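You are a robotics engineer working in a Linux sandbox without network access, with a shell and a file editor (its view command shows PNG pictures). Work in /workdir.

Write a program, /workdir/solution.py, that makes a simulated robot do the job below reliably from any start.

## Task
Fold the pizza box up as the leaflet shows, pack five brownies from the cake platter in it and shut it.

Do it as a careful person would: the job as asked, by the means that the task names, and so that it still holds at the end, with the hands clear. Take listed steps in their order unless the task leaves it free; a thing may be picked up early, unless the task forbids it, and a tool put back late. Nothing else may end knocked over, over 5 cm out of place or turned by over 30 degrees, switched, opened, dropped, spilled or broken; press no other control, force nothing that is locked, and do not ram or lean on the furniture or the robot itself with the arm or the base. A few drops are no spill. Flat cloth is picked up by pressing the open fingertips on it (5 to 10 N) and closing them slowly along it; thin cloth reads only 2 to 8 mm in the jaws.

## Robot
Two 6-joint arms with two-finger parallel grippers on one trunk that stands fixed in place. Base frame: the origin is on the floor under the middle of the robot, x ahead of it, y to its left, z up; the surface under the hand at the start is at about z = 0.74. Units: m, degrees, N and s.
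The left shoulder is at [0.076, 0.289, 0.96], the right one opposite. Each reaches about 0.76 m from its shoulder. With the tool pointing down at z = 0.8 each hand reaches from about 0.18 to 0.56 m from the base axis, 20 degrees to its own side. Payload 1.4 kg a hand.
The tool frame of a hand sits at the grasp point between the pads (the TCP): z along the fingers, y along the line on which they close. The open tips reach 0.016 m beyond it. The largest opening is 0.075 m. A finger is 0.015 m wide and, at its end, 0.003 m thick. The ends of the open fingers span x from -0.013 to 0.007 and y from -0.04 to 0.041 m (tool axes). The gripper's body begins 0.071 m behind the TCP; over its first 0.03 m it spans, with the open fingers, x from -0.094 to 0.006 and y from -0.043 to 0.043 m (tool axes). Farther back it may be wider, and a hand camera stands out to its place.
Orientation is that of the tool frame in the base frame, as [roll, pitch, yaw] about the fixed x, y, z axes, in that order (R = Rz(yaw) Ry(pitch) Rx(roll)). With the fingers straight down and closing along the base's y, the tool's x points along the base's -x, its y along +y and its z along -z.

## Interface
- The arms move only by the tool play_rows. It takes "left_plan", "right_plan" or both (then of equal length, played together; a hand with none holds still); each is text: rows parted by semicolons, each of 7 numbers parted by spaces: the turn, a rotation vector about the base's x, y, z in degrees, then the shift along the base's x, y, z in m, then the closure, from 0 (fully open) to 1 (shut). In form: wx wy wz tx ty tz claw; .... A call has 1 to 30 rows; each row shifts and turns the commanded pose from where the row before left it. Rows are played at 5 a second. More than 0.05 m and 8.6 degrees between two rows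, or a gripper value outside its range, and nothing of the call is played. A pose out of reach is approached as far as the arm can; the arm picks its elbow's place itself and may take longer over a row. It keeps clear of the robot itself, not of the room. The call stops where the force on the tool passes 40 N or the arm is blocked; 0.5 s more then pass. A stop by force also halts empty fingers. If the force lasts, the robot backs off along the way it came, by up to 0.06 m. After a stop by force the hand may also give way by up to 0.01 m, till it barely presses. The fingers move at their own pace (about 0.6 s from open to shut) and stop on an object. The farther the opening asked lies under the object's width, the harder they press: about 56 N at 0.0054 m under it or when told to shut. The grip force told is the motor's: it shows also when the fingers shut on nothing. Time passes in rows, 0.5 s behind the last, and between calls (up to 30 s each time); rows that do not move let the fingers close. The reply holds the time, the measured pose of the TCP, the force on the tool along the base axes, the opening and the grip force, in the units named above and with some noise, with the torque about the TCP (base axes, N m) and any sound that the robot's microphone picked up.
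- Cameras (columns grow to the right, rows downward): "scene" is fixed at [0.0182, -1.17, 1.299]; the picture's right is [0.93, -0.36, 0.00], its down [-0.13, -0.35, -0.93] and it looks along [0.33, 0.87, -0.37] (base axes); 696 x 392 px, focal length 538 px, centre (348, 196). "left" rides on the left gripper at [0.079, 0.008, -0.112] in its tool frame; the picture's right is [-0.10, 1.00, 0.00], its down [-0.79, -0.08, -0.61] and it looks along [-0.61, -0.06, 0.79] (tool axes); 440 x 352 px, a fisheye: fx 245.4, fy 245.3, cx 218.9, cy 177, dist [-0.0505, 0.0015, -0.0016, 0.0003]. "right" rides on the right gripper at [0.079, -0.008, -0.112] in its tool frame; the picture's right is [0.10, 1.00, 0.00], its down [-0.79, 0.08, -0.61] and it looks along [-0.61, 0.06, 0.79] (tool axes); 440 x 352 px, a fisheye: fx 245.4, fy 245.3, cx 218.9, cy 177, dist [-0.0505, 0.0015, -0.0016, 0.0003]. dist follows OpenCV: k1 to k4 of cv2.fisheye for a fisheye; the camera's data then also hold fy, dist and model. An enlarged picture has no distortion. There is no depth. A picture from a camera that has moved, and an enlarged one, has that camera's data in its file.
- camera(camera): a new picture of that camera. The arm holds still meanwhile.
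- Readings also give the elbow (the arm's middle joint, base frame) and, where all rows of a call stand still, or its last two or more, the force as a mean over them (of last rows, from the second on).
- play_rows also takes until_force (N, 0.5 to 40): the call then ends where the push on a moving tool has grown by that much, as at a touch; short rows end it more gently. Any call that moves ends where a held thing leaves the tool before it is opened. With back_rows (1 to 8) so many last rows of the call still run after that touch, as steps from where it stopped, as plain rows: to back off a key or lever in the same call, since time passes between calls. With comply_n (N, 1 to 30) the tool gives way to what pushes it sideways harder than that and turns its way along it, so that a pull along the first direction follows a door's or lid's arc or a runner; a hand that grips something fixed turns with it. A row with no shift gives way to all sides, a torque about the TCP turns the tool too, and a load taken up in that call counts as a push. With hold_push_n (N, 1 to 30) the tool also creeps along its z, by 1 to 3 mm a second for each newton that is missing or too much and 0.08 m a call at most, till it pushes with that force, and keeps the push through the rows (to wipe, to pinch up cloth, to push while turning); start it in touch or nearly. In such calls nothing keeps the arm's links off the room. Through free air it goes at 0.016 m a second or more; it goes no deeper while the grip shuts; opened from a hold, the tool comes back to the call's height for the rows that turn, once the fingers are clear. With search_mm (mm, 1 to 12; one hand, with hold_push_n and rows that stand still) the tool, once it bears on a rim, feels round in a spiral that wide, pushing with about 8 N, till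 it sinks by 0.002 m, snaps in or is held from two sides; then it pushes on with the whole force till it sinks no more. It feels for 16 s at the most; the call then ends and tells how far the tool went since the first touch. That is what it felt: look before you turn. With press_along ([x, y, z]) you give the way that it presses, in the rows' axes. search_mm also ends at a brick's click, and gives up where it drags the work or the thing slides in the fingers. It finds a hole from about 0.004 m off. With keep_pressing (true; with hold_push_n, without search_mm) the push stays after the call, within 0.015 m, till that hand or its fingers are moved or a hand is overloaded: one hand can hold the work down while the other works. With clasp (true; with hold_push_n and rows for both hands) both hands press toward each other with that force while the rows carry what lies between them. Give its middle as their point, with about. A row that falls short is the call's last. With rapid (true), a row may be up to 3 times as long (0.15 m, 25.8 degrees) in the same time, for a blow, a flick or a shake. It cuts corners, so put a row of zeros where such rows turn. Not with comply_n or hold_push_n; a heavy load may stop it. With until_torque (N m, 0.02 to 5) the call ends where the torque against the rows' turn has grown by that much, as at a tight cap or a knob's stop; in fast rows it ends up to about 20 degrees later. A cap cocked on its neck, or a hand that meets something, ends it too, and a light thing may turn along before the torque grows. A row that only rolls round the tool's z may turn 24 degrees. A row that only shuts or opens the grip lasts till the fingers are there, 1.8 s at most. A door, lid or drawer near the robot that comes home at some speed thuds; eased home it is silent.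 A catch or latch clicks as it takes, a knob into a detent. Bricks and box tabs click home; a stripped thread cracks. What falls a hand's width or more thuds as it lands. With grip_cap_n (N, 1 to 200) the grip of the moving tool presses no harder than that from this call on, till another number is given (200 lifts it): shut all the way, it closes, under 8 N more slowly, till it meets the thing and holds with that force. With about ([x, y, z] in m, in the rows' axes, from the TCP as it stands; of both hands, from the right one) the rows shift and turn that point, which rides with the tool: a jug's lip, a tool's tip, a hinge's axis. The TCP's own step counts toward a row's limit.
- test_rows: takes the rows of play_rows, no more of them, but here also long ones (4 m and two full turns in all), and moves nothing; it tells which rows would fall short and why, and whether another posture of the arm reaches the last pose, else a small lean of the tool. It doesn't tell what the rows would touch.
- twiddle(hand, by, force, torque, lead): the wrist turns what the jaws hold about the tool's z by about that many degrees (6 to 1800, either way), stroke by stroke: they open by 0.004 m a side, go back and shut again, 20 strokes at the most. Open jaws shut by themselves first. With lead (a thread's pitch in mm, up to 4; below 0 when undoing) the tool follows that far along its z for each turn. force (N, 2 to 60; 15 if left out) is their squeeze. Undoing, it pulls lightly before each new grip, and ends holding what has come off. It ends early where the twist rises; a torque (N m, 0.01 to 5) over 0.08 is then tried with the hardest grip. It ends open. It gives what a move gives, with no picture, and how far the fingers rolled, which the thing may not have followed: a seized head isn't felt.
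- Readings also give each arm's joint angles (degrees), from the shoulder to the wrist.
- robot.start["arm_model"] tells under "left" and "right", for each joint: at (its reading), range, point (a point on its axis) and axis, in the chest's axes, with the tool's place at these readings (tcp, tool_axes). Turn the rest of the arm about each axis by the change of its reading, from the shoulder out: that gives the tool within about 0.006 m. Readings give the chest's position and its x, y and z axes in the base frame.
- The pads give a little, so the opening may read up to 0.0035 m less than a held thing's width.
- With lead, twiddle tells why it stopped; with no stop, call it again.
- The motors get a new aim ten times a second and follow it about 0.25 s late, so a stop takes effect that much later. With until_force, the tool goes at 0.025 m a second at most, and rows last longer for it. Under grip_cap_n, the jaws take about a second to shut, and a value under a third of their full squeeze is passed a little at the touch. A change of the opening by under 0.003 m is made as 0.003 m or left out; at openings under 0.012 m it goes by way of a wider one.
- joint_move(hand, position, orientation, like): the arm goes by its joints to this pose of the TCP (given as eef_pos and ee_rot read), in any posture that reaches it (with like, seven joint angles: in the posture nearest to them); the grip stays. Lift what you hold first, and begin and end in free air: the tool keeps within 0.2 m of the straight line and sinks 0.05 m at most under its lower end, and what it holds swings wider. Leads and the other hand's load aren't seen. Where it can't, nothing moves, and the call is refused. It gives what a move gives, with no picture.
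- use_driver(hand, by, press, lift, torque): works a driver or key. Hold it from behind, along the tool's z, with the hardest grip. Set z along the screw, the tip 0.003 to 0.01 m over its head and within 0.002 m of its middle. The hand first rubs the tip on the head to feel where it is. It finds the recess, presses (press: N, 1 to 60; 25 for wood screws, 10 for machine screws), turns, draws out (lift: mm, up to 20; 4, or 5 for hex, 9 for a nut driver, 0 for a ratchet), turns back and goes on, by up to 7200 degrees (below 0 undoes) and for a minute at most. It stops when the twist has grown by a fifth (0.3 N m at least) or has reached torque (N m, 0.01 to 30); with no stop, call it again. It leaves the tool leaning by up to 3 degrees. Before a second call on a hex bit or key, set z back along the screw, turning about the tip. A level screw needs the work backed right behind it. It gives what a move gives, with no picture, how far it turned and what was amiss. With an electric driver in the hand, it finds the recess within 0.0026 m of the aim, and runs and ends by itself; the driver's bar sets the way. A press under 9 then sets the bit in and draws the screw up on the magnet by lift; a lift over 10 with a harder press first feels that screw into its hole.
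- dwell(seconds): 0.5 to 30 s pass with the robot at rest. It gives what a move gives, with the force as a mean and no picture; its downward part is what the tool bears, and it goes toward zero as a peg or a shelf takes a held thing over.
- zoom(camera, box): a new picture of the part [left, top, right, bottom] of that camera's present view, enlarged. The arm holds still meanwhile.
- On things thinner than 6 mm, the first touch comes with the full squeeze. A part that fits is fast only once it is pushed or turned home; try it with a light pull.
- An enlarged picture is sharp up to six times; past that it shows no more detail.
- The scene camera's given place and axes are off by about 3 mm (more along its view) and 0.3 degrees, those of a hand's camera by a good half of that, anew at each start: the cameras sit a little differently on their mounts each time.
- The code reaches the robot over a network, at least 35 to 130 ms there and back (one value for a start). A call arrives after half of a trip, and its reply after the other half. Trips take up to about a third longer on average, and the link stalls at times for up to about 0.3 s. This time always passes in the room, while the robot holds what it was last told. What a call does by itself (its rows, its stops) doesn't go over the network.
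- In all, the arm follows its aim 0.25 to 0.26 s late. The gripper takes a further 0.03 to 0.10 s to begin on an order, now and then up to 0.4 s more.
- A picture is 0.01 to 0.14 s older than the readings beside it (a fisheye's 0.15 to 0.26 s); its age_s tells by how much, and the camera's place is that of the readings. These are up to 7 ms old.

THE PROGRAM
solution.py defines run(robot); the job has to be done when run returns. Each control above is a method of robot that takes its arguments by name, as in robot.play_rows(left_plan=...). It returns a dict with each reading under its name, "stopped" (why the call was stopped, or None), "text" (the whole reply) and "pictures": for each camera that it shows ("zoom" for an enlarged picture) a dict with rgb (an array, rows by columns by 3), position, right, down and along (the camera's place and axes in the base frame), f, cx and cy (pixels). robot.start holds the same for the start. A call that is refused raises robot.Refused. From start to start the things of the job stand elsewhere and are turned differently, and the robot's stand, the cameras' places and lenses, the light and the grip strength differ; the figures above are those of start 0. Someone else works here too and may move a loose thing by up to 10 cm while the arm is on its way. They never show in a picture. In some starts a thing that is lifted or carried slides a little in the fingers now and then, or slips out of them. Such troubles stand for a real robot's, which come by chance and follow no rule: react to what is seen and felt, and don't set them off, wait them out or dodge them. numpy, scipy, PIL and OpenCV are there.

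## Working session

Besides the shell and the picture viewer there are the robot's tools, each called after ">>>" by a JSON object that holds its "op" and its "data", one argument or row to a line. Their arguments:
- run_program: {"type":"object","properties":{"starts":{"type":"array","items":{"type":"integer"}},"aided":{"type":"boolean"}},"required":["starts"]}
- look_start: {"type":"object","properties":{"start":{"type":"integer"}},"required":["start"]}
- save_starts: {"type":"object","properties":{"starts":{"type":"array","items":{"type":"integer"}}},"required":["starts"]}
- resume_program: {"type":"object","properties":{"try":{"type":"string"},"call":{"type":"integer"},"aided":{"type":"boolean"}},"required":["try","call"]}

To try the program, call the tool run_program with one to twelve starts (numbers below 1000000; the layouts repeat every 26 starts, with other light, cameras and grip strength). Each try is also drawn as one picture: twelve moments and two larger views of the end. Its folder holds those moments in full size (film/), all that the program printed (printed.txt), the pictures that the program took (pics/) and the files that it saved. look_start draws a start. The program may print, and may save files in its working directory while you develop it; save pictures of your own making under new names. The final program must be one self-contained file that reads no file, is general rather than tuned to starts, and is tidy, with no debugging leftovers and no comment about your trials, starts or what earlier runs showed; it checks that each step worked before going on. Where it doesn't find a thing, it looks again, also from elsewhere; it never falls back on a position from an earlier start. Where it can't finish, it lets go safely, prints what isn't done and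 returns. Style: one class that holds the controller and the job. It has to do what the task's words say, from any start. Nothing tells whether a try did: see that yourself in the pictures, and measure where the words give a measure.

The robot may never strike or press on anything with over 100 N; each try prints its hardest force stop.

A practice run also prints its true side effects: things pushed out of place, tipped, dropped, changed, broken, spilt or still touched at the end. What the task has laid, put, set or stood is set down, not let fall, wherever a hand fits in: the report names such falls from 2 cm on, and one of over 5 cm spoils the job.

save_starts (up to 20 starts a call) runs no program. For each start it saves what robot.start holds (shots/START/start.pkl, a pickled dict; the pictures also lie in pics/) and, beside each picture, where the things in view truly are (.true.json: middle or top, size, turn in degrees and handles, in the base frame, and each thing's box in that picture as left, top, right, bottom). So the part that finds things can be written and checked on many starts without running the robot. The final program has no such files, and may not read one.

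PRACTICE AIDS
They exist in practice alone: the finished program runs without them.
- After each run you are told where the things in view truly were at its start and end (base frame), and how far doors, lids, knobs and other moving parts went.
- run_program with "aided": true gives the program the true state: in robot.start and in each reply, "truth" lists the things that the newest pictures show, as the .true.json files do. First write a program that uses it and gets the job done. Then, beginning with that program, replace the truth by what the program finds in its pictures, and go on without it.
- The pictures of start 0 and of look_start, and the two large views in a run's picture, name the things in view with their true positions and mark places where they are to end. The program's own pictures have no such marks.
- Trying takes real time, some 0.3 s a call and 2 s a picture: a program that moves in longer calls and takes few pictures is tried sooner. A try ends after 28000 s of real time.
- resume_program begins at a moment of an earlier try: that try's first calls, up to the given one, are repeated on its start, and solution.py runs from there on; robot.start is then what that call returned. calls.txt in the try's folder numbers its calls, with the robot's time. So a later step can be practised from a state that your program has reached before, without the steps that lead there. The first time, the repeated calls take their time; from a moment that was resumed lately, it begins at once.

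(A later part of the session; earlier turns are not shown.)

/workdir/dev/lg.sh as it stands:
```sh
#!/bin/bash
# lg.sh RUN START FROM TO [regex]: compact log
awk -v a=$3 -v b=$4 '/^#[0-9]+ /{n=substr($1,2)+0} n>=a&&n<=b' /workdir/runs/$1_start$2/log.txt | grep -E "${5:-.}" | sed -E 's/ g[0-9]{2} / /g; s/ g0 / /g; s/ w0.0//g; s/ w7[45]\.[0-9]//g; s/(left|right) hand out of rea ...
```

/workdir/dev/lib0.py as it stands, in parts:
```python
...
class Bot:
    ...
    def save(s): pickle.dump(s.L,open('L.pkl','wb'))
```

```bash
cd /workdir; W=175 dev/lg.sh 087 36 441 520 | head -60; W=175 dev/lg.sh 086 4 300 999 | grep -A60 stage7 | head -50
```

```text
#441 look_in SEE l ok 0.89 104 est 353,125,-0.1 FW~90(89)±2 WT~84(87)±3 IW~96(92)±4 BW~26(24)±3 L~0(-13)±4 FL~94(99)±9 fS~89(91)±1 fFE~83(90)±3 fBE~91(94)±4 fW~88(94)±5 nS~90(
MARK stage7 #441 nBE=96 WT=87 IW=92 nFE=90 FW=89 nS=90 nW=93 BW=24 fFE=90 FL=99 fS=91 L=-13 fW=94 fBE=94
#442 take_box |l -14,98,98 w33.3 F1,-0,1 
#443 take_box SEE l ok 0.83 187 est 352,126,0.0 FW~90(89)±1 WT~84(87)±3 IW~96(92)±4 BW~21(24)±2 L~-9(-13)±3 FL~94(99)±9 fS~88(91)±1 fFE~87(90)±1 fBE~90(94)±4 fW~92(94)±3 nS~91
#444 take_box |l -15,98,65 w30.4 F-0,-0,0 
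#445 take_box |l -14,97,28 w30.4 F1,-1,1 
#446 take_box B363,124,-1.0 IW=93 nBE=96 |l -15,97,26 w8.8 F1,-1,1 
#447 hold_stil |l -14,97,26 w8.8 F0,-2,14 
#448 lower_lid |r -1,-420,166 F0,1,1 
#449 lower_lid |r -1,-317,31 F1,-1,1 
#450 lower_lid L=12 |r 2,-84,190 F-0,-0,-0 
#451 leave_box WT=85 |l -17,98,73 w29.7 F0,-0,-0 
#452 backstop |l -1,111,27 F-0,1,0 
#453 lower_lid |l -1,106,26 F1,1,0 
#454 lower_lid L=57 |r -0,-13,111 F-1,-2,2 
#455 lower_lid L=92 BW=91 |r -2,-10,55 F-1,-2,8 
#456 backstop |l -1,228,150 F-1,-1,-0 
#457 lower_lid |r 1,60,54 F1,1,12 
#458 lower_lid L=62 |r 3,61,178 F-2,-1,-0 
#459 park |r -48,-577,230 w73.1 F1,-1,0 
#460 shut B356,101,4.0 L=60 |l -1,26,172 F2,-0,1 
#462 press_wal B357,96,4.0 L=62 fW=93 |l 2,95,94 F1,0,0 
#463 press_wal SEE l FAIL 0.15 16 anew est 352,126,0.0 FW~90(90)±2 WT~84(85)±4 IW~96(94)±5 BW~90(91)±3 L~86(62)±4 FL~90(99)±3 fS~88(91)±2 fFE~87(90)±3 fBE~90(94)±4 fW~90(93)±3
#464 press_wal |l 1,96,64 F1,-1,0 
#465 press_wal |l -1,98,63 F-0,-0,0 
#466 press_wal |l -0,97,64 F1,-0,0 
#467 press_wal nW=92 L=74 |l -55,129,9 F0,0,1 
#468 press_wal L=76 |l -56,130,2 F0,-1,19 
#469 press_wal L=74 |l -56,129,8 F0,-0,-1 
#470 press_wal L=62 |l -1,99,91 F-0,-1,-1 
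#471 inspect |l -1,129,148 w73.8 F-1,1,-0 
#472 inspect SEE l ok 0.74 88 anew est 345,98,4.2 FW~91(90)±2 WT~84(85)±4 IW~96(94)±5 BW~90(91)±3 L~52(62)±3 FL~90(99)±3 fS~89(91)±3 fFE~85(90)±2 fBE~91(94)±5 fW~90(93)±3 nS~9
GIVEUP the lid does not stay shut
MARK stop #472 nBE=96 WT=85 IW=94 nFE=90 FW=90 nS=90 nW=92 BW=91 fFE=90 FL=99 fS=91 L=62 fW=93 fBE=94
#473 retire |l 18,156,148 w73.8 F-0,1,-0 |r -82,-544,229 w73.1 F1,0,1 
#474 park |l -19,353,221 w73.8 F-1,-1,-2 
MARK end #474 nBE=96 WT=85 IW=94 nFE=90 FW=90 nS=90 nW=92 BW=91 fFE=90 FL=99 fS=91 L=62 fW=93 fBE=94
MARK stage7 #386 nS=89 nBE=85 nFE=90 BW=23 FW=90 nW=86 WT=74 IW=105 FL=96 L=-3 fBE=86 fS=91 fFE=90 fW=88
#387 take_box |l -16,95,100 w37.8 F1,-0,0 
#388 take_box SEE l ok 0.85 203 est 353,121,0.2 FW~89(90)±1 WT~63(74)±4 IW~101(105)±4 BW~22(23)±1 L~0(-3)±1 FL~94(96)±10 fS~88(91)±1 fFE~81(90)±2 fBE~85(86)±4 fW~85(88)±3 nS~9
#389 take_box |l -14,98,66 w28.8 F1,-0,0 
#390 take_box |l -16,99,28 w28.8 F-1,1,-0 
#391 take_box B352,129,1.0 IW=106 |l -15,98,27 w8.7 F1,-0,2 
#392 hold_stil |l -15,98,28 w8.7 F0,-2,16 
#393 lower_lid |r -2,-411,207 g8 F-1,-0,0 
#394 lower_lid |r -0,-311,58 g9 F0,-0,1 
#395 lower_lid L=10 |r 1,-82,189 g9 F1,1,0 
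#396 leave_box WT=72 |l -19,96,74 w29.7 F-0,0,0 
#397 backstop |l -17,112,27 F-1,1,2 
#398 lower_lid |l -16,106,27 F0,0,0 
#399 lower_lid L=56 nW=87 fW=89 |r -3,-11,112 g9 F-1,-1,2 
#400 lower_lid L=92 nW=88 |r -3,-4,54 g9 F1,-1,6 
#401 backstop BW=90 nBE=90 |l -16,228,149 F0,-1,-0 
#402 lower_lid L=94 |r -2,62,54 g9 F0,-1,12 
#403 lower_lid |r -0,61,176 F-2,-4,-0 
#404 park |r -53,-572,224 w73.1 F2,-0,2 
#405 inspect |l -12,230,204 F-2,-0,-0 OOR 4 0.033
#406 inspect |l 1,129,150 F1,-0,0 
#407 inspect SEE l ok 0.93 185 est 354,124,-0.3 FW~90(90)±1 WT~63(72)±5 IW~101(106)±5 BW~90(90)±1 L~86(94)±1 FL~90(96)±3 fS~91(91)±1 fFE~81(90)±3 fBE~85(86)±5 fW~90(88)±3 nS~9
MARK stage8 #407 nS=90 nBE=90 nFE=90 BW=90 FW=90 nW=88 WT=72 IW=106 FL=96 L=94 fBE=86 fS=91 fFE=90 fW=88
MARK stop #407 nS=90 nBE=90 nFE=90 BW=90 FW=90 nW=88 WT=72 IW=106 FL=96 L=94 fBE=86 fS=91 fFE=90 fW=88
#408 retire |l -2,126,150 F1,-0,-0 |r -49,-575,224 w73.1 F1,-0,1 
#409 park |l -56,327,223 F-1,-0,-0 
MARK end #409 nS=90 nBE=90 nFE=90 BW=90 FW=90 nW=88 WT=72 IW=106 FL=96 L=94 fBE=86 fS=91 fFE=90 fW=88
```

```bash
cd /workdir; ls runs/087_start36/film; ls runs/087_start36/pics | tail -8; python3 - <<'E'
from PIL import Image
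import glob
fs=[sorted(glob.glob('/workdir/runs/087_start36/film/*'))[-1]]+sorted(glob.glob('/workdir/runs/087_start36/pics/*.png'))[-3:]
ims=[Image.open(f).convert('RGB') for f in fs]; print([i.size for i in ims])
W=Image.new('RGB',(1400,900)); 
W.paste(ims[0].resize((ims[0].width*520//ims[0].height,520)),(0,0))
for k,i in enumerate(ims[1:]): W.paste(i,(k*450,530))
W.save('/tmp/a.png')
E
```

```text
00_0s.png
01_43s.png
02_77s.png
03_115s.png
04_171s.png
05_244s.png
06_315s.png
07_434s.png
08_608s.png
09_798s.png
10_887s.png
11_1005s.png
494_left.json
494_left.png
513_left.json
513_left.png
515_left.json
515_left.png
525_left.json
525_left.png
[(640, 400), (440, 352), (440, 352), (440, 352)]
```

View /tmp/a.png

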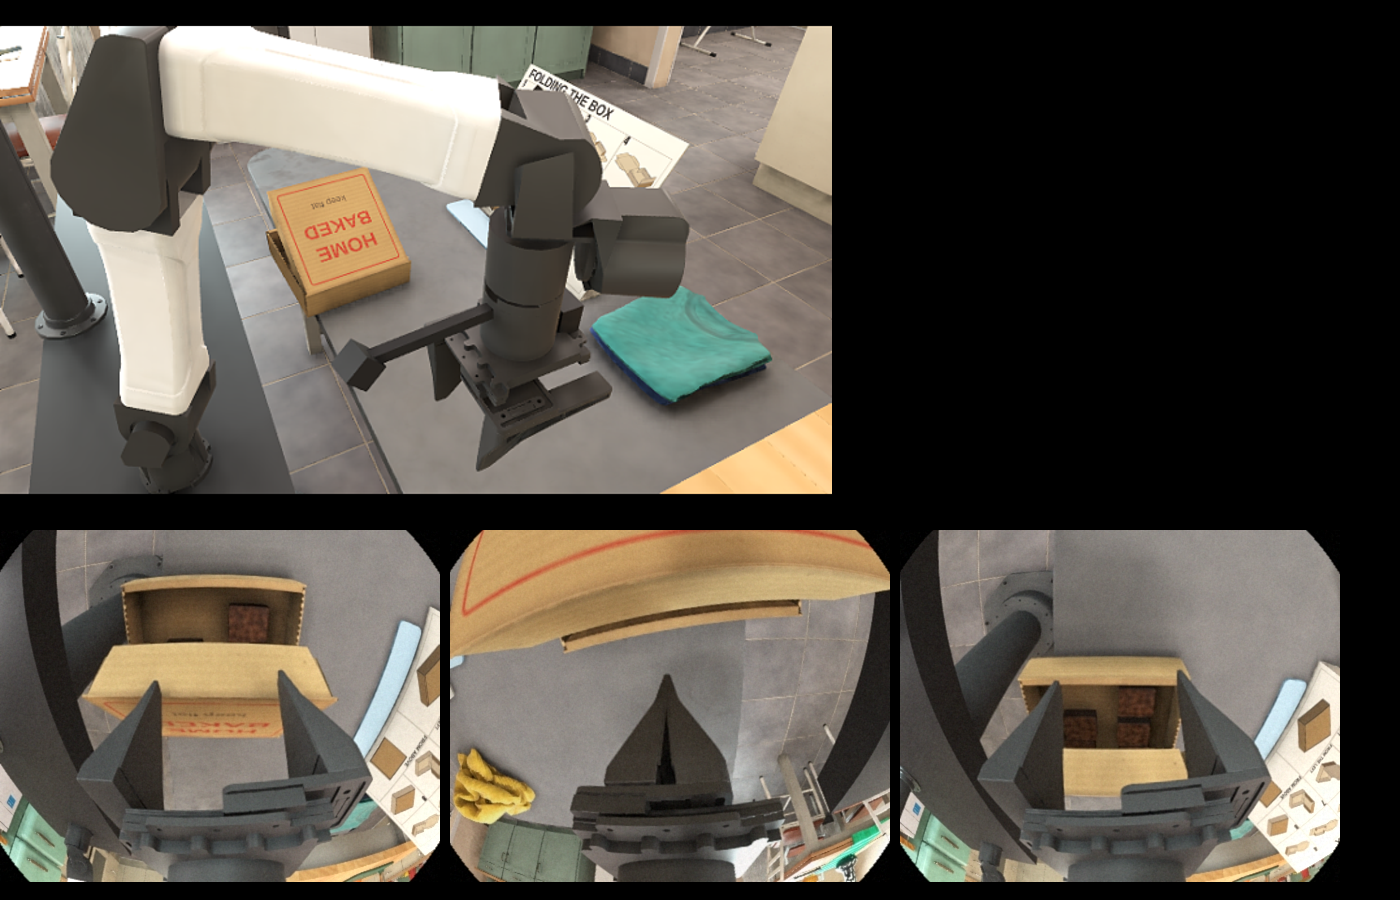

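```bash
cd /workdir; for a in "27 484" "29 359" "32 441"; do set -- $a; echo == $1; W=125 dev/lg.sh 087 $1 $2 $(($2+24)) | cut -c1-125; done; grep -n -A32 "^PANELS" src/a_head.py | cut -c1-170
```

```text
== 27
#484 look_in SEE l ok 0.97 69 est 230,111,5.0 FW~88(89)±2 WT~85(89)±3 IW~98(90)±3 BW~23(25)±2 L~-5(-7)±2 FL~93(95)±3 fS~91(91
MARK stage7 #484 BW=25 nFE=90 FW=89 WT=89 L=-7 nBE=90 IW=90 nS=89 nW=93 FL=95 fW=94 fFE=90 fS=91 fBE=96
#485 take_box |l -16,97,98 w37.1 F-1,-1,-0 
#486 take_box SEE l FAIL 0.53 109 anew est 230,111,5.0 FW~88(89)±2 WT~85(89)±3 IW~98(90)±3 BW~23(25)±2 L~-5(-7)±2 FL~93(95)±3
#487 overhead |l 47,-15,203 F-1,1,-0 
#488 take_box SEE l ok 0.84 176 est 229,110,4.9 FW~88(89)±1 WT~84(89)±3 IW~98(90)±3 BW~22(25)±2 L~-5(-7)±2 FL~93(95)±2 fS~91(
#489 take_box |l -14,98,67 w29.2 F-1,-1,-0 
#490 take_box |l -15,96,29 w29.2 F1,1,1 
#491 take_box IW=92 |l -18,98,28 w9.0 F-1,1,1 
#492 hold_stil |l -16,97,28 w9.0 F1,-3,13 
#493 lower_lid |r 50,-415,186 F1,0,-0 
#494 lower_lid B241,111,6.0 |r 47,-313,50 F-0,-1,-0 
#495 lower_lid |r 49,-312,48 F-1,0,0 
#496 lower_lid B243,111,7.0 L=9 |r 53,-82,193 F1,1,0 
#497 leave_box WT=86 |l -18,99,75 w30.2 F0,0,-0 
#498 backstop nW=96 |l -10,109,72 w20.2 F1,-0,0 OOR robot 0.003
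#499 backstop |l -3,111,29 F-1,-1,0 OOR robot 0.003
#500 lower_lid |l -3,111,29 F-0,-1,0 OOR robot 0.011
#501 lower_lid B248,118,11.0 IW=93 L=50 |r 52,-6,124 F-1,-1,2 
#502 lower_lid B264,121,14.0 tilt1 L=69 |r 71,17,95 F0,-3,15 
#503 lower_lid B266,122,12.0 L=70 BW=88 |r 51,-8,91 F-0,1,-0 
#504 lower_lid L=60 |r 48,-17,105 F2,1,0 
#505 lower_lid B268,122,12.0 L=77 BW=90 |r 50,-8,73 F0,-2,9 
#506 lower_lid L=62 BW=87 |r 47,-20,101 F1,1,0 
#507 lower_lid nW=93 |r 47,-19,104 F2,1,0 
#508 lower_lid L=85 |r 44,-21,66 F-0,0,2 
== 29
#359 look_in SEE l ok 0.90 112 est 305,123,-0.6 FW~89(89)±2 WT~70(89)±5 IW~99(90)±4 BW~23(25)±3 L~-1(-12)±4 FL~94(99)±9 fS~90
MARK stage7 #359 BW=25 nFE=90 IW=90 WT=89 nBE=95 fBE=98 FW=89 nS=90 fS=91 FL=99 L=-12 fW=94 nW=92 fFE=90
#360 take_box |l -15,99,98 w31.3 F0,0,-0 
#361 take_box SEE l ok 0.86 192 est 303,123,-0.6 FW~90(89)±1 WT~69(89)±5 IW~99(90)±4 BW~21(25)±2 L~-6(-12)±3 FL~94(99)±9 fS~9
#362 take_box |l -15,97,65 w28.3 F1,-1,1 
#363 take_box |l -15,98,28 w28.3 F0,-0,1 
#364 take_box B312,123,0.0 IW=92 |l -16,97,27 w8.9 F1,0,2 
#365 hold_stil |l -16,98,27 w8.9 F1,-3,13 
#366 lower_lid |r 23,-417,176 w0.7 F0,0,-1 
#367 lower_lid |r 24,-315,38 w0.7 F1,-1,0 
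#368 lower_lid L=12 |r 24,-83,189 w0.7 F-0,1,-1 
#369 leave_box B312,123,-1.0 WT=87 |l -16,99,74 w29.9 F-1,-1,-0 
#370 backstop |l 0,112,27 F-0,-0,0 
#371 lower_lid |l 0,107,26 F1,2,-2 
#372 lower_lid L=59 |r 22,-12,110 w0.7 F-1,-1,1 
#373 lower_lid L=92 |r 21,-8,57 w0.5 F0,-0,9 
#374 backstop BW=91 |l 0,229,149 F-1,-1,-1 
#375 lower_lid B312,123,0.0 |r 24,61,55 w0.6 F0,0,11 OOR robot 0.008
#376 lower_lid |r 24,61,54 w0.5 F1,-0,12 OOR robot 0.018
#377 lower_lid FL=96 L=62 |r 28,62,176 w0.7 F-1,-2,0 
#378 park |r 6,-573,224 w73.4 F1,-1,1 
#379 shut B312,122,-1.0 |l 4,17,171 F1,-1,0 
#381 inspect |l 2,131,151 F0,1,-0 
#382 inspect SEE l ok 0.88 99 est 303,125,-0.8 FW~91(90)±1 WT~67(87)±6 IW~99(92)±5 BW~89(91)±14 L~53(62)±4 FL~95(96)±9 fS~90(
#383 take_box |l -16,97,100 w29.9 F-1,-1,1 
== 32
#441 look_in SEE l ok 0.82 89 est 291,127,-8.5 FW~88(89)±2 WT~69(91)±5 IW~96(88)±4 BW~32(24)±3 FL~94(101)±9 fS~91(91)±1 fFE~8
MARK stage7 #441 IW=88 WT=91 FW=89 fFE=90 BW=24 nFE=90 nBE=92 fBE=98 FL=101 nW=93 fW=93 fS=91 nS=90
#442 take_box |l -15,99,100 w39.3 F1,-1,1 
#443 take_box SEE l ok 0.92 193 est 287,129,-8.3 FW~89(89)±1 WT~67(91)±5 IW~94(88)±4 BW~26(24)±2 FL~94(101)±9 fS~88(91)±1 fFE
#444 take_box |l -15,96,65 w30.2 F1,1,1 
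#445 take_box |l -17,97,28 w30.2 F-1,-1,1 
#446 take_box B305,125,-9.0 IW=90 |l -17,97,28 w9.1 F-0,-0,2 
#447 hold_stil |l -16,98,27 w9.1 F1,-3,14 
#448 lower_lid |r 21,-411,221 w51.3 F1,0,0 OOR robot 0.005
#449 lower_lid |r 20,-410,219 w39.3 F1,0,1 OOR robot 0.03
#450 lower_lid |r 20,-410,219 w25.5 F0,-0,-0 OOR robot 0.035
#451 lower_lid |r 20,-410,219 w12.7 F0,-0,0 OOR robot 0.034
MISS r 182
#452 lower_lid |r 20,-410,219 F-0,0,-0 OOR robot 0.016
#453 leave_box WT=89 |l -18,97,73 w29.6 F-1,0,-2 
#454 backstop |l 1,111,28 F-0,0,1 
#455 lower_lid |l -2,105,26 F1,0,-1 
#456 lower_lid |r 20,-410,219 F-0,-0,1 OOR robot 0.015
#457 lower_lid |r 19,-410,219 F-0,-1,0 OOR robot 0.011
#458 lower_lid |r 18,-396,186 F-0,-0,-0 OOR robot 0.014
#459 lower_lid |r 19,-396,186 F0,-1,0 OOR robot 0.012
#460 lower_lid |r 18,-395,185 F0,-1,0 OOR robot 0.008
#461 lower_lid |r 15,-395,158 F1,-1,1 OOR robot 0.013
#462 lower_lid |r 15,-396,158 F2,-1,-0 OOR robot 0.012
#463 lower_lid |r 15,-395,158 F1,-1,-0 OOR robot 0.008
#464 lower_lid |r 14,-395,158 F-1,-2,-0 OOR robot 0.018
#465 backstop |l -0,227,150 F-2,-2,0 
211:PANELS = make_panels()
212-NAMES = list(PANELS)
213-HINGES = NAMES[1:]
214-SIDES = ('far side', 'near side')
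215-EARS = ('far back ear', 'near back ear', 'far front ear', 'near front ear')
216-SIDE_HEIGHT = 0.0516
217-# The panels that are pinched off the table: their breadth, the span of the jaws, and how far the hand leans over.
218-PINCH = {'far side': (SIDE_HEIGHT, 0.07, 35), 'near side': (SIDE_HEIGHT, 0.07, 35), 'inner wall': (0.0482, 0.055, 29)}
219-WALL = ('front wall', 'wall top', 'inner wall')
220-SET = 25                                                   # rows that a crease is held for, so that it takes a set
221-SIDE_PUSH = 158, 13                                        # how far and how hard the sides are pushed
222-EAR_PUSH = {'back': 164, 'front': 128}                     # how far the ears are pushed; they spring back about half way
223-# The roll of the front wall, in steps: a fingertip's y and z, the tool's lean, the opening, the push and the lift that it
224-# takes, and which finger it is. Lengths are in mm.
225-WALL_X = -48
226-COME = (222, 60, 40, 0), (220, 10, 40, 0)
227-HOOK = ((218, 3, 40, 0), (218, 3, 40, 0, 0, -2), (217, 3, 40, 0, 0, -2), (214, 3, 40, 0, 1, -1), (198, 5, 40, 0, 2.5),
228-        (187, 24, 20, 0, 2.5), (172, 40, -3, 0, 2, -0.5), (154, 54, -15, 0, 2, -0.5), (135, 62, -20, 0, 2, -1),
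229-        (118, 65, -20, 0, 2, -1.3))
230-ASIDE = (125, 88, -15, 0), (160, 88, 10, 30)
231-DUCK = (200, 85, 20, 0), (200, 45, 40, 0), (175, 12, 45, 0)
232-RAISE = ((154, 13, 45, 0, 0.5, 1), (145, 26, 45, 0, 1.5, 2.5), (133, 38, 45, 0, 3, 2.5), (115, 43, 45, 0, 4, 1),
233-         (102, 43, 45, 0, 4.5, 0))
234-SHIFT = (152, 40, 45, 0), (160, 64, 45, 40)
235-OVER = (135, 68, 45, 55, 1), (108, 76, 45, 55, 2), (82, 76, 45, 55, 2.5, -0.2)
236-PRESS = (75, 54, 25, 55, -2, -17),
237-HOLD = (107, 36, 25, 42, 0, -17, 1), (103, 36, 25, 42, 9, -9, 1)
238-EASE = (103, 36, 45, 42, 9, -3.5, 1),
239-FOLD = (103, 36, 25, 42, 9, -4, 1), (103, 29, -2, 34, 8, -9, 1)
240-DESCEND = (64, 19, 7, 28, -1.2, -2.6),
241-MOVED_BY = np.array([[hangs_on(name, hinge) for hinge in HINGES] for name in NAMES])
242-RIM_PANEL, RIM_POINT, RIM_ALONG, RIM_OUT = make_rim()
243-STENCILS = make_stencils()
```

```bash
cd /workdir; sed -n 150,210p src/a_head.py; sed -n 355,373p src/a_head.py; grep -n -i "wing" dev/rep/*.py | cut -c1-200 | head
```

```text
Panel = namedtuple('Panel', 'parent hinge outward outline')


def make_panels():
    """The blank's panels as it lies flat, parents before their children."""
    def both(*half):
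        return list(half) + [(-x, y) for x, y in half[::-1]]

    panels = {
        'floor': (None, (0, 0), (0, 1), both((0.0964, 0.1015), (0.0964, -0.1015))),
        'front wall': ('floor', (0, 0.1015), (0, 1), both((0.098, 0.1525), (0.098, 0.1015))),
        'wall top': ('front wall', (0, 0.1525), (0, 1), both((0.094, 0.1593), (0.094, 0.1525))),
        'inner wall': ('wall top', (0, 0.1593), (0, 1), both(
            (0.035, 0.2075), (0.037, 0.2105), (0.07, 0.2105), (0.072, 0.2075), (0.094, 0.2075), (0.094, 0.1593))),
        'back wall': ('floor', (0, -0.1015), (0, -1), both((0.097, -0.1015), (0.097, -0.1525))),
        'lid': ('back wall', (0, -0.1525), (0, -1), both((0.0935, -0.1525), (0.0935, -0.3457))),
        'flap': ('lid', (0, -0.3457), (0, -1), both((0.088, -0.3457), (0.076, -0.3887))),
    }
    for side, k in (('far', 1), ('near', -1)):
        for name, parent, hinge, outward, outline in (
                ('side', 'floor', (0.0964, 0), (1, 0),
                 [(0.0964, 0.099), (0.148, 0.099), (0.148, -0.099), (0.0964, -0.099)]),
                ('front ear', side + ' side', (0.123, 0.098), (0, 1),
                 [(0.0995, 0.098), (0.0995, 0.1597), (0.136, 0.1597), (0.146, 0.14), (0.146, 0.098)]),
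                ('back ear', side + ' side', (0.123, -0.098), (0, -1),
                 [(0.0995, -0.098), (0.0995, -0.157), (0.136, -0.157), (0.146, -0.137), (0.146, -0.098)]),
                ('wing', 'lid', (0.092, -0.265), (1, 0),
                 [(0.092, -0.159), (0.101, -0.1605), (0.109, -0.1655), (0.118, -0.1745), (0.1275, -0.1885),
                  (0.1355, -0.205), (0.1355, -0.322), (0.092, -0.34)])):
            panels[side + ' ' + name] = (parent, (k * hinge[0], hinge[1]), (k * outward[0], outward[1]),
                                         [(k * x, y) for x, y in outline])
    return {name: Panel(parent, vec(*hinge, 0), vec(*outward, 0), np.c_[outline, np.zeros(len(outline))])
            for name, (parent, hinge, outward, outline) in panels.items()}


def make_rim(spacing=0.005):
    """Points along all the panels' edges: panel number, place, direction along and out of the edge."""
    rim = []
    for number, panel in enumerate(PANELS.values()):
        corners = panel.outline
        sense = np.sign(cross(corners, np.roll(corners, -1, 0)).sum())
        for a, b in zip(corners, np.roll(corners, -1, 0)):
            length = np.linalg.norm(b - a)
            count, along = int(length / spacing), (b - a) / length
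            rim += [(number, a + (b - a) * (i + 0.5) / count, along, sense * cross(along, Z)) for i in range(count)]
    return [np.array(column) for column in zip(*rim)]


def make_stencils():
    """Each panel's shape on a grid of 1 mm, with the flat blank's origin at (400, 400)."""
    stencils = np.zeros((len(PANELS), 800, 800), np.uint8)
    for stencil, panel in zip(stencils, PANELS.values()):
        cv2.fillPoly(stencil, [np.round(panel.outline[:, :2] * 1000 + 400).astype(np.int32)], 1)
    return stencils.astype(bool)


def hangs_on(name, hinge):
    return name is not None and (name == hinge or hangs_on(PANELS[name].parent, hinge))


        found.append((*center_of_mass(peak), yaws[scores[:, row, column].argmax()], best.max()))
        cv2.circle(best, (int(column), int(row)), int(0.85 * side), 0, -1)
    return np.reshape(found, (-1, 4))


BLACK, DARK = 22, 60
CARD_COLOUR = vec(220, 181, 127)
BROWNIE = vec(0.048, 0.048, 0.02)
PLATTER = 0.007                     # how high the brownies lie on it
WORK_DEPTH = 0.35                   # of the free strip of table in front of the platter

# The estimator's state. Per arm: joint offsets, sag per N m, shift of its root, shift and turn of its camera.
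ARM = {'left': slice(0, 21), 'right': slice(21, 42)}
ARM_SPREAD = np.r_[np.radians([2, 2, 2, 4, 3, 3]), 0, 0.002, 0.002, 0.008, 0.008, 0.004, [0.006] * 3, [0.002] * 3, [0.004] * 3]
BOX = slice(42, 45)                 # x, y and yaw of the box frame
FOLDS = slice(45, 59)               # the hinges' angles
WOBBLE = slice(59, 65)              # what the arm's model misses in a single picture
TILT = 65                           # how far the box is tipped on its front edge
WOBBLE_SPREAD = np.r_[[0.001] * 3, [0.004] * 3]
dev/rep/head0.py:70:    """Tool pointing down. At yaw 0 it closes along Y, with its camera toward -X; pitch swings the tips to +X."""
dev/rep/head0.py:117:    swing = spin(q[0] * Z)
dev/rep/head0.py:118:    outward, across, up = swing[..., 0], swing[..., 1], swing[..., 2]
dev/rep/head0.py:123:    link = swing @ spin((q[1] + q[2] + q[3]) * Y)
dev/rep/head0.py:139:    swing = np.arctan2(y, x)
dev/rep/head0.py:140:    local = spin(-swing[..., None] * Z) @ tool
dev/rep/head0.py:146:    q = np.stack([swing, shoulder, elbow, pitch - shoulder - elbow, -np.arcsin(np.clip(local[..., 1, 2], -1, 1)),
dev/rep/head0.py:179:                ('wing', 'lid', (0.092, -0.265), (1, 0),
dev/rep/world.py:4:TRUE = {n: 'pizza box ' + n.replace('far', 'left').replace('near', 'right').replace('wing', 'lid wing').replace('flap', 'lid flap') for n in HINGES}
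dev/rep/world.py:5:LENGTH = {'front wall': .196, 'wall top': .188, 'inner wall': .188, 'back wall': .194, 'lid': .187, 'flap': .176, 'side': .198, 'ear': .047, 'wing': .18}
```

```bash
cd /workdir; W=125 dev/lg.sh 087 27 509 535 | cut -c1-115; W=125 dev/lg.sh 087 29 384 410 | cut -c1-115
```

```text
#509 backstop fBE=91 nBE=89 |l -2,229,150 F-1,-1,-1 
#510 lower_lid B268,125,11.0 L=92 |r 49,60,52 F0,1,9 OOR robot 0.011
#511 lower_lid |r 49,60,52 F-0,-0,9 OOR robot 0.021
#512 lower_lid L=55 |r 52,68,180 F1,-0,-1 
#513 park B269,125,11.0 |r 25,-561,226 w73.1 F1,-0,0 
#514 shut L=48 fW=92 |l 1,21,170 F-0,-0,0 
#516 inspect |l 3,128,150 F0,-0,-0 
#517 inspect SEE l FAIL 0.74 20 anew est 229,110,4.9 FW~88(90)±2 WT~84(86)±4 IW~98(93)±4 BW~45(87)±20 L~10(48)±25 F
#518 overhead BW=41 |l 51,-16,209 F1,-1,0 
#519 inspect SEE l ok 0.77 120 est 227,117,10.1 FW~88(90)±2 WT~84(86)±4 IW~98(93)±4 BW~75(41)±2 L~13(48)±2 FL~94(95
#520 take_box |l 50,-28,250 F-1,1,-2 OOR 4 0.021
#521 take_box |l -15,98,99 w30.6 F1,0,0 
#522 take_box SEE l FAIL 0.53 96 anew est 227,117,10.1 FW~88(90)±2 WT~84(86)±4 IW~98(93)±4 BW~75(41)±2 L~13(48)±2 F
#523 overhead |l -3,86,272 w30.6 F-0,0,-1 OOR 4 0.022
#524 overhead |l 48,-23,198 F-1,2,0 
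#525 take_box SEE l ok 0.73 105 est 226,117,10.1 FW~88(90)±2 WT~83(86)±4 IW~98(93)±4 BW~74(41)±2 L~14(48)±2 FL~94(9
#526 take_box |l -11,96,63 w28.8 F1,-1,0 
#527 take_box |l -13,97,64 w28.8 F0,-0,0 
#528 take_box |l -17,98,26 w28.8 F-1,-0,0 
#529 take_box IW=95 |l -18,98,25 w9.0 F-1,-0,3 
#530 hold_stil |l -17,98,25 w9.0 F0,-3,12 
#531 lower_lid B268,125,11.0 |r -0,-155,444 F0,-1,-0 
#532 lower_lid |r 2,-144,216 F-0,-1,1 
#534 lower_lid L=57 |r 1,-80,193 F1,2,-0 
#535 leave_box WT=84 |l -18,98,73 w29.5 F-0,0,-1 
#384 take_box SEE l ok 0.82 169 est 304,126,-0.8 FW~91(90)±1 WT~74(87)±3 IW~101(92)±4 BW~85(91)±3 L~50(62)±3 FL~96(
#385 take_box FL=105 L=64 |l -16,101,66 w29.8 F-1,1,1 
#386 take_box B312,116,-2.0 FL=114 L=68 |l -14,96,30 w29.9 F1,1,2 
#387 take_box B313,122,-1.0 IW=94 FL=123 L=65 |l -16,94,28 w9.1 F1,-1,4 
#388 hold_stil FL=125 |l -15,94,28 w8.9 F1,-2,17 
#389 lower_lid FL=123 |r -47,55,381 w30.4 F-0,-1,-0 OOR other 0.004
#390 lower_lid L=64 |r -60,-7,186 F-0,-0,0 
#392 lower_lid |r -59,-81,194 F-1,-0,1 
#393 leave_box WT=85 FL=99 L=57 |l -18,97,75 w29.9 F-1,0,0 
#394 backstop |l 1,112,27 F1,-0,1 
#395 lower_lid |l -0,106,26 F1,0,-1 
#396 lower_lid B306,152,-22.0 FW=90 L=64 |r -82,2,173 F-5,-13,18 
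#397 lower_lid B299,161,-28.0 FW=90 L=62 |r -94,13,168 w4.2 F0,0,0 ol passed its limit at 40 N (the readings are fr
#398 lower_lid B299,161,-29.0 |r -88,17,164 w0.2 g2 F-5,-9,17 
#399 lower_lid |r -87,18,163 w0.1 F-5,-2,11 
#400 lower_lid B298,163,-29.0 L=59 nS=90 |r -93,20,161 F-1,-2,1 w 11 (right hand): the arm was blocked (hand on som
#401 lower_lid nBE=116 |r -87,16,153 w0.5 g3 F-5,-1,10 
#402 lower_lid nBE=120 |r -85,11,147 w0.2 g1 F-5,-1,9 
#403 lower_lid B303,162,-27.0 nBE=132 |r -74,-3,128 w0.2 g2 F-3,-12,26 
#404 lower_lid L=58 BW=70 |r -67,-15,120 w0.1 g1 F-1,1,3 
#405 backstop B302,163,-25.0 nBE=136 fW=100 fBE=126 |l -3,228,150 F-2,-0,-0 
#406 lower_lid B325,250,-28.0 nW=95 BW=71 nBE=143 fW=105 fBE=127 |r -52,70,108 F-2,-8,25 OOR robot 0.008
#407 lower_lid B325,250,-29.0 nW=92 fW=94 nBE=97 |r -59,65,167 F-0,-0,0 
#408 park |r 4,-579,209 w73.6 F0,-1,1 
#409 shut |l -4,227,211 F-0,-1,-0 OOR 4 0.01
#410 shut B325,250,-28.0 FL=109 L=41 fBE=99 BW=30 |l -3,20,170 F-1,0,1 
```

```bash
cd /workdir; cat src/e_two.py
```

```text
    # ------------------------------------------------------------ lifting a panel off the table

    def pinch_way(self, hinge, along, tool, lean=0.0, width=None, press=0, up=0.0, squeeze=0.0):
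        """The jaws are astride of a panel that lies nearly flat, with the inner fingertip on the panel's parent."""
        panel, (breadth, span, _) = PANELS[hinge], PINCH[hinge]
        width, inset = width or min(span + 0.012, OPEN), span - breadth * cos(self.angle(hinge))
        spot = panel.hinge + along * np.abs(cross(panel.outward, Z)) - inset * panel.outward + (CARD + up) * Z
        return self.way(spot, turn(cross(panel.outward, Z), lean) @ tool, width - squeeze,
                        TIP - np.sign(tool[:, 1] @ panel.outward) * (width / 2 + 0.001) * Y,
                        -press * (Z + 0.1 * (lean > 3) * panel.outward))

    def pinch_phases(self, hinge, along, tool):
        """Waypoints to come over a flat panel, to press beside its crease, and to come away after leaning over."""
        at, (_, span, lean) = partial(self.pinch_way, hinge, along, tool), PINCH[hinge]
        return [[at(up=0.085), at(up=0.012)], [at(up=up) for up in (0.008, 0.004, 0)] + [at(press=press) for press in (4, 9, 14)],
                [at(lean, span, 7)], [at(lean, press=3), at(lean, up=0.006), at(17, up=0.03), at(up=0.085)]]

    def pinch(self, choice):
        """Lift a panel's edge: catch it with the outer fingertip, and lean the hand over on the inner one.
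        Tells whether the edge stayed in the jaws."""
        hand, (above, down, ease, away), (hinge, _, tool) = choice.hand, choice.phases(), choice.phases.args
        at, rest, (breadth, span, lean) = partial(self.pinch_way, *choice.phases.args), self.angle(hinge), PINCH[hinge]
        press, crease = 22, cross(PANELS[hinge].outward, Z)
        self.settle({hand: above[1:]}, 0.0025)
        self.move({hand: down}, still=1)
        tilt = -2.2 * 0.07 / span - np.degrees(self.in_box(hand, TIP)[1][2, 1]) * np.sign(tool[:, 1] @ PANELS[hinge].outward)
        self.move({hand: [at(tilt / 2, press=14), at(tilt, press=15), at(tilt, press=19), at(tilt, press=press)]})
        for _ in range(4):                                 # tilt on till the outer finger, too, bears on the table
            if self.reading[hand + '_ft_torque'] @ self.box_frame()[1] @ crease < -0.29 * span * self.reading[hand + '_contact_force'][2]:
                tilt -= 1.1
                self.move({hand: [at(tilt, press=press)]})
        self.move({hand: [at(tilt, span, press, squeeze=0.013 if hinge in SIDES else 0.005)]}, still=2, grip_cap_n=14)
        inset, share = self.width(hand) - breadth * cos(rest), np.linspace(0, 1, 10)[1:]
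        height = np.minimum(breadth * sin(rest) + inset * sin(lean * share), 0.8 * breadth)
        widths, squeezes = inset * cos(lean * share) + np.sqrt(breadth ** 2 - height ** 2), 0.008 + 0.012 * share
        self.move({hand: [at(lean * part, width, press, squeeze=squeeze) for part, width, squeeze in zip(share, widths, squeezes)]},
                  step=0.05, still=15, grip_cap_n=14)
        held = self.width(hand) > widths[-1] - squeezes[-1] + 0.005
        self.settle({hand: ease + away}, 0.03, grip_cap_n=200)
        self.disturb(0.004, 1.5)
        self.expect(hinge, *((max(rest + 3, 19), 3) if held else (max(rest, 7), 4.9)))
        self.look(hand)
        return held

    # ------------------------------------------------------------ the sides

    @staticmethod
    def side_choices(phases, side, pitches=(0, 12, 25)):
        """Ways to work on a side: with either hand, somewhere along it, the tool leaning toward the hand's own side."""
        return [Choice(15 * abs(along) + 0.08 * pitch + (yaw == 90 * SIDE[hand]), hand,
                       partial(phases, side, along, turn(X, -SIDE[hand] * pitch) @ attitude(yaw)))
                for hand, along, yaw, pitch in product(HANDS, (0, 0.035, -0.035, 0.07, -0.07), (90, -90), pitches)]

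    def side_way(self, side, along, tool, angle, depth, moment=0, press=2):
        """The shut jaws hold a side at an angle, their tips so far from its crease."""
        panel = PANELS[side]
        swing = turn(cross(panel.outward, Z), angle - 90)
        way = self.way(panel.hinge + along * Y + CARD / 2 * Z + depth * swing[:, 2], swing @ tool, 0, force=-press * Z)
        return way._replace(wrench=way.wrench + np.r_[NONE, moment * self.box_frame()[1] @ cross(panel.outward, Z)])

    def grip_phases(self, side, along, tool):
        """Waypoints to come astride of a side whose edge is off the table, and to shut the jaws, which stands it up."""
        panel, rest = PANELS[side], self.angle(side)
        edge, height = SIDE_HEIGHT * cos(rest) + 0.01, np.clip(SIDE_HEIGHT * sin(rest) - 0.019, 0.004, 0.02)
        bear = np.interp(rest, (30, 60), (6, 0))

        def at(share, up=0.0, press=0):
            width = share * min(edge + 0.02, OPEN)
            return self.way(panel.hinge + along * Y + (0.003 + share * (edge - 0.003)) * panel.outward + (height + up) * Z,
                            turn(cross(Z, panel.outward), 4 * share) @ tool, width,
                            TIP + np.sign(tool[:, 1] @ panel.outward) * width / 2 * Y, -press * Z)

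        return [[at(1, 0.09), at(1, 0.04), at(1)], [at(share, press=bear) for share in np.linspace(7 / 8, 0, 8)]
                + [self.side_way(side, along, tool, 90, height + 0.004, press=bear)]]

    def twist_side_phases(self, side, along, tool, depth=0.02):
        """Waypoints to turn a gripped side over till its ears meet the floor, and to stand it up again."""
        at = partial(self.side_way, side, along, tool, depth=depth)
        return [[at(angle, moment=np.interp(angle, (90, 125, 150), (0.1, 0.25, 0.5))) for angle in np.linspace(90, 150, 7)],
                [at(angle) for angle in (130, 110, 90)]]

    def grip_side(self, choice):
        """Take hold of a side and tell whether that worked."""
        hand, (above, shut) = choice.hand, choice.phases()
        self.settle({hand: above[1:2]}, 0.003)
        self.move({hand: above[2:]}, step=0.02, still=1)
        self.move({hand: shut[:-1]}, grip_cap_n=30)
        self.move({hand: shut[-1:]}, still=2, grip_cap_n=200)
        self.disturb(0.006, 2)
        if self.layers(hand) == 1:
            self.aim[hand] = self.side_way(*choice.phases.args, 90, self.depth(hand))._replace(wrench=shut[-1].wrench)
            self.move({hand: [self.side_way(*choice.phases.args, 90, self.depth(hand))]})
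            return True
        self.release(hand)
        self.expect(choice.phases.args[0], self.angle(choice.phases.args[0]) + 10, 12)
        return False

    def depth(self, hand):
        """How far the fingertips are over the crease of the upright side that they grip."""
        return self.in_box(hand, TIP)[0][2] - CARD / 2

    def layers(self, hand):
        """How many layers of card a hand's shut jaws hold."""
        return np.searchsorted([0.001, 0.0036, 0.009], self.width(hand))

    def twist_side(self, side, then):
        """Grip a side, turn it over so far that it springs back upright, and leave the box ready for what comes then."""
        places, effort = self.places()
        grips = [grip for grip in self.side_choices(self.grip_phases, side) if self.plan([grip])[0] > -8] or self.side_choices(self.grip_phases, side)
        twists = [grip._replace(phases=partial(self.twist_side_phases, *grip.phases.args)) for grip in grips]
        twist = self.plan(twists, places, effort)[1]
        grip = self.arrange([grips[twists.index(twist)]._replace(cost=-8)])
        if self.grip_side(grip):
            depth = self.depth(grip.hand)
            self.take_along(grip.hand, [twist])
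            over, back = twist.phases(depth=depth)
            self.move({grip.hand: over}, still=3)
            self.move({grip.hand: back}, still=1)
            self.expect(side, 80, 4)
            if self.layers(grip.hand) == 1:
                self.take_along(grip.hand, then)
            else:
                self.expect(side, 65, 18)
            self.release(grip.hand)
            for ear in EARS:
                if PANELS[ear].parent == side:
                    self.expect(ear, -5, 4)
        self.look(grip.hand)

    def fold_sides(self):
        """The side comes first whose edge is best within reach, and that lets the other one be brought there."""
        sides = SIDES[::1 if self.table_edge < 0.205 else -1]
        pinches = [self.side_choices(self.pinch_phases, side, (0,)) for side in sides]
        for side, choices, then in zip(sides, pinches, (pinches[1], self.wall_choices())):
            for _ in range(12):
                if self.angle(side) < 16:
                    self.pinch(self.arrange(choices))
                elif self.angle(side) < 71:
                    self.twist_side(side, then)
            if self.angle(side) < 66:
                raise GiveUp('the %s does not stay up' % side)

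    # ------------------------------------------------------------ the ears

    def posed(self, name, angles):
        """Rotation and shift that take a panel from the flat blank into the box frame, with some hinges at these angles."""
        folds = self.state[FOLDS].copy()
        folds[[HINGES.index(hinge) for hinge in angles]] = np.radians(list(angles.values()))
        return (part[NAMES.index(name)] for part in fold_blank(folds))

    def behind(self, hinge, angle, tool, lever, off, push, along=0):
        """The waypoint at which the shut fingers touch the back of a panel, so far from its crease."""
        panel, (rotation, shift) = PANELS[hinge], self.posed(hinge, {hinge: angle})
        tip, back = rotation @ (panel.hinge + lever * panel.outward + along * Y) + shift, -rotation[:, 2]
        tip[2] = max(tip[2] + np.interp(angle, (-10, 30), (0.008, 0)), 0.02)
        normals, distances = finger_faces(0)
        edge = (RIM_POINT[RIM_PANEL == NAMES.index(hinge)] @ rotation.T + shift - tip) @ tool + TIP
        rates = normals @ (back @ tool)
        crossings = (edge @ normals.T - distances) / np.where(np.abs(rates) < 1e-6, 1e-6, rates)
        enter, leave = np.where(rates > -1e-6, crossings, -1).max(1), np.where(rates > -1e-6, 1, crossings).min(1)
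        clear = max([np.abs(back @ tool) @ vec(0.008, 0.003, 0), *leave[leave > enter]])
        return self.way(tip + (clear + CARD / 2 + off) * back, tool, 0, force=-push * back)

    def flatten_phases(self, side, pitch, yaw):
        """Waypoints to come down behind a standing side, to push it nearly flat onto the floor, and to let it rise."""
        start, (end, press), panel = self.angle(side), SIDE_PUSH, PANELS[side]
        tool, slant = turn(X, 10) @ attitude(yaw), 8 * (side == 'far side')

        def at(angle, off=0.0, load=0):
            swing = turn(cross(panel.outward, Z), angle)
            spot = np.interp(angle, (125, 150), (0.037, 0.044)) * panel.outward - (CARD / 2 + off) * Z
            return self.way(panel.hinge + vec(0, -0.04, CARD / 2) + swing @ spot,
                            turn(Y, np.interp(angle, (90, 140), (-pitch, slant))) @ tool, 0, TIP + 0.008 * panel.outward,
                            load * (np.interp(angle, (start, 125, 143), (0.5, 4, 9)) * swing[:, 2] - np.interp(angle, (135, end), (0, press)) * Z))

        down = self.behind(side, start - 5, turn(Y, -pitch) @ tool, 0.046, 0.007, 0, -0.04)
        return [[lifted(down, 0.06), lifted(down, 0.03), down], [at(angle, load=1) for angle in np.linspace(start, end, 9)],
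                [at(135, 0.002), at(110, 0.01), at(90, 0.018)]]

    def flatten_side(self, side):
        """A side that was turned over in the jaws still leans outward: push it farther, so that it rests upright."""
        choices = [Choice(0.15 * pitch + 0.03 * abs(yaw), 'right', partial(self.flatten_phases, side, pitch, yaw), True)
                   for pitch, yaw in product((0, 12, 24), (0, -25, 25))]
        above, over, back = self.arrange(choices).phases()
        self.settle({'right': above[1:2]}, 0.004)
        self.move({'right': above[2:] + over}, step=0.02, still=SET)
        self.settle({'right': back + [lifted(back[-1], 0.05)]}, 0.03)
        self.disturb(0.003, 1)
        self.expect(side, 92, 4)
        for ear in EARS:
            if PANELS[ear].parent == side:
                self.expect(ear, -32, 12)
        self.look('right')

    def flatten_sides(self):
        for side in SIDES:
            self.flatten_side(side)

    def ear_phases(self, ear, pitch):
        """Waypoints to come down behind an ear, to push it right over, and to let it spring back."""
        start, sense, end = self.angle(ear), np.sign(PANELS[ear].hinge[:2]).prod(), EAR_PUSH[ear.split()[1]]

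        def at(angle, off=0.0, push=0.0):
            yaw = np.interp(angle, (-25, 5, 30, 150), (0, -25, -25, 5) if 'near' in ear else (0, 0, 0, 25))
            lever = min(np.interp(angle, (70, 130), (0.054, 0.049)), np.interp(angle - start, (-4, 0, 25), (0.026, 0.042, 0.054)))
            return self.behind(ear, angle, turn(Y, -pitch) @ attitude(sense * yaw), lever, off, push)

        down = at(start - np.clip(2 * self.doubt(ear), 4, 20), 0.009)
        return [[lifted(down, 0.08), lifted(down, 0.04), down],
                [at(angle, push=np.interp(angle - start, (0, 30, 190), (0.3, 0.9, 1.9))) for angle in np.linspace(start, end, end // 12)],
                [at(0.85 * end, 0.003), at(0.7 * end, 0.006), at(0.58 * end, 0.009), lifted(at(0.58 * end, 0.009), 0.08)]]

    def fold_ear(self, ear):
        """Push an ear in with one hand, while the other holds the box down."""
        hand = 'left' if 'front' in ear else 'right'
        if hand in self.bracing:
            self.let_go()
        choices = [Choice(0.15 * pitch, hand, partial(self.ear_phases, ear, pitch), True) for pitch in (0, 12, 24)]
        above, over, back = self.arrange(choices).phases()
        self.settle({hand: above[1:2]}, 0.004)
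        self.move({hand: above[2:] + over}, step=0.025, still=SET)
        self.settle({hand: back}, 0.03)
        self.disturb(0.003, 1)
        self.expect(PANELS[ear].parent, self.angle(PANELS[ear].parent) + 2, 4.5)
        self.expect(ear, EAR_PUSH[ear.split()[1]] / 2, 22)
        self.look(hand)

    def fold_ears(self):
        for ear in EARS * 3:
            if self.angle(ear) < 0.4 * EAR_PUSH[ear.split()[1]]:
                self.fold_ear(ear)
        if min(map(self.angle, EARS)) < 45:
            raise GiveUp('an ear does not stay folded in')

    def inspect(self, guesses):
        """Look at the whole box from above, and measure the hinges that have a guess (angle, spread) anew."""
        self.let_go()
        self.glide('left', self.way(vec(0, 0.13, 0.15), attitude(-80), OPEN))
        for hinge, guess in guesses.items():
            self.expect(hinge, *guess)
        self.look('left')
        for hinge in guesses:
            if self.doubt(hinge) > 5:
                self.expect(hinge, self.angle(hinge), 4.5)
```

```bash
cd /workdir; W=140 dev/lg.sh 087 34 17 200 | head -64
```

```text
#17 survey SEE r ok 0.98 126 est 280,-86,-9.1 
#18 overhead |r 102,-126,83 F-1,1,-0 
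#19 survey SEE r ok 0.97 121 est 280,-85,-9.1 
MARK stage1 #19 
EDGES table 0.121 platter 0.471 loose [[ 507.2 57.1 6. 8.8]
 [ 509.9 -172.5 0. 8.9]
 [ 506.9 -97.4 0. 9. ]
 [ 505.8 -21.2 0. 9. ]
 [ 506.3 -250.3 0. 7.9]]
PLAN arrange s12 - r far side 0 [90. 0. 0.]
#20 arrange |r 115,-3,88 F-0,-1,-0 
#21 arrange SEE r ok 0.94 121 est 280,-86,-9.1 
#22 pinch |r 117,1,17 F-0,-0,0 
#23 pinch |r 117,0,5 F0,-0,16 
#24 pinch |r 117,-2,3 F-1,-1,24 
#25 pinch |r 117,-1,3 F-7,-1,23 
#26 pinch B289,-85,-9.0 |r 117,1,4 w66.7 F1,1,22 
#27 pinch B285,-85,-9.0 fS=18 |r 102,4,19 w41.5 F2,0,17 
#28 pinch B284,-85,-9.0 |r 115,-3,89 F-1,-1,-0 
#29 pinch SEE r ok 0.96 122 est 278,-85,-9.1 fS~12(18)±2
PLAN arrange s12 - r far side 0 [90. 0. 0.]
#30 arrange |r 116,1,88 F-0,-1,0 
#31 arrange SEE r ok 0.95 119 est 277,-84,-9.0 fS~13(18)±2
#32 pinch |r 117,1,17 F0,0,-0 
#33 pinch |r 116,0,5 F0,-0,16 
#34 pinch |r 116,-1,3 F-1,-0,23 
#35 pinch |r 116,-1,3 F-5,-0,23 
#36 pinch B287,-85,-9.0 |r 115,1,3 w65.0 F-1,-0,21 
#37 pinch B276,-84,-8.0 fS=30 |r 109,1,23 w49.0 F1,-0,-0 ol passed its limit at 40 N (the readings are from after the stop); the commanded p
#38 pinch B271,-85,-8.0 |r 105,-3,81 F-0,-0,-0 
#39 pinch SEE r ok 0.96 117 est 264,-84,-8.2 fS~25(30)±2
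PLAN twist_sid s8 [325. 0. 0.] r far side 0 [90. 0. 0.]
PLAN arrange s20 - r far side 0 [90. 0. 0.]
#40 arrange |r 111,1,93 F-1,-2,0 
#41 arrange SEE r ok 0.94 132 est 263,-85,-8.2 fS~26(30)±1
#42 grip_side |r 115,3,45 F-0,1,1 
#43 grip_side |r 114,1,5 F-0,-1,1 
#44 grip_side B265,-84,-7.0 fS=46 |r 112,4,13 w30.2 F2,-2,10 
#45 grip_side fS=85 |r 94,3,24 w3.8 g7 F1,0,11 
#46 release B241,-85,-5.0 fS=42 |r 93,0,89 w29.9 F-1,0,1 
#47 twist_sid SEE r ok 0.93 91 anew est 234,-84,-5.1 fS~42(42)±2
PLAN twist_sid s8 [325. 0. 0.] r far side 0 [90. 0. 0.]
PLAN arrange s20 - r far side 0 [90. 0. 0.]
#48 arrange |r 111,-1,108 w68.7 F1,-1,-0 
#49 arrange SEE r ok 0.95 101 est 233,-84,-4.9 fS~41(42)±1
#50 grip_side |r 109,2,56 w68.7 F1,-0,-1 
#51 grip_side |r 111,1,56 w68.7 F1,1,-0 
#52 grip_side |r 112,-0,16 w68.7 F-1,0,0 
#53 grip_side B228,-85,-3.0 fS=68 |r 94,-0,12 w15.9 g4 F1,-0,4 
#54 grip_side B231,-86,-4.0 fS=85 |r 89,-1,13 w3.2 g9 F2,1,-0 
#55 grip_side |r 88,-3,12 w3.2 F-0,-0,3 
PLAN take_alon s8 [325. 0. 0.] r far side 0 [90. 0. 0.]
#56 take_alon B314,-11,0.0 fS=83 |r 164,87,10 w3.2 F-2,-3,2 
#57 twist_sid B329,-3,3.0 tilt1 fS=146 fBE=-26 fFE=-26 |r 87,-1,12 w2.6 F-1,-1,5 
#58 twist_sid B331,-2,2.0 tilt1 fS=91 fBE=-9 fFE=-9 BW=2 |r 95,-3,13 w2.0 F-2,-1,2 
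PLAN take_alon s-8 [349. 0. -7.] r near side 0.035 [90. 0. 0.]
#59 take_alon B347,-3,-6.0 tilt1 fS=89 |r 112,-17,11 w2.0 F-2,-2,2 
#60 release B348,-3,-6.0 fS=78 BW=-0 |r 92,-2,91 w30.2 F-2,-1,-1 
#61 twist_sid SEE r ok 0.96 138 est 343,-3,-6.6 fS~76(78)±1 fFE~-5(-9)±3 fBE~-5(-9)±4
PLAN arrange s-0 - r near side 0.07 [90. 0. 0.]
 WHY ledge=-17@7 all=-20@7 j6=-20@0
 WHY ledge=-24@7 all=-27@7
 WHY ledge=-19@7 all=-22@7 j6=-15@7
#62 arrange nBE=1 |r -113,74,85 F0,2,-0 
```

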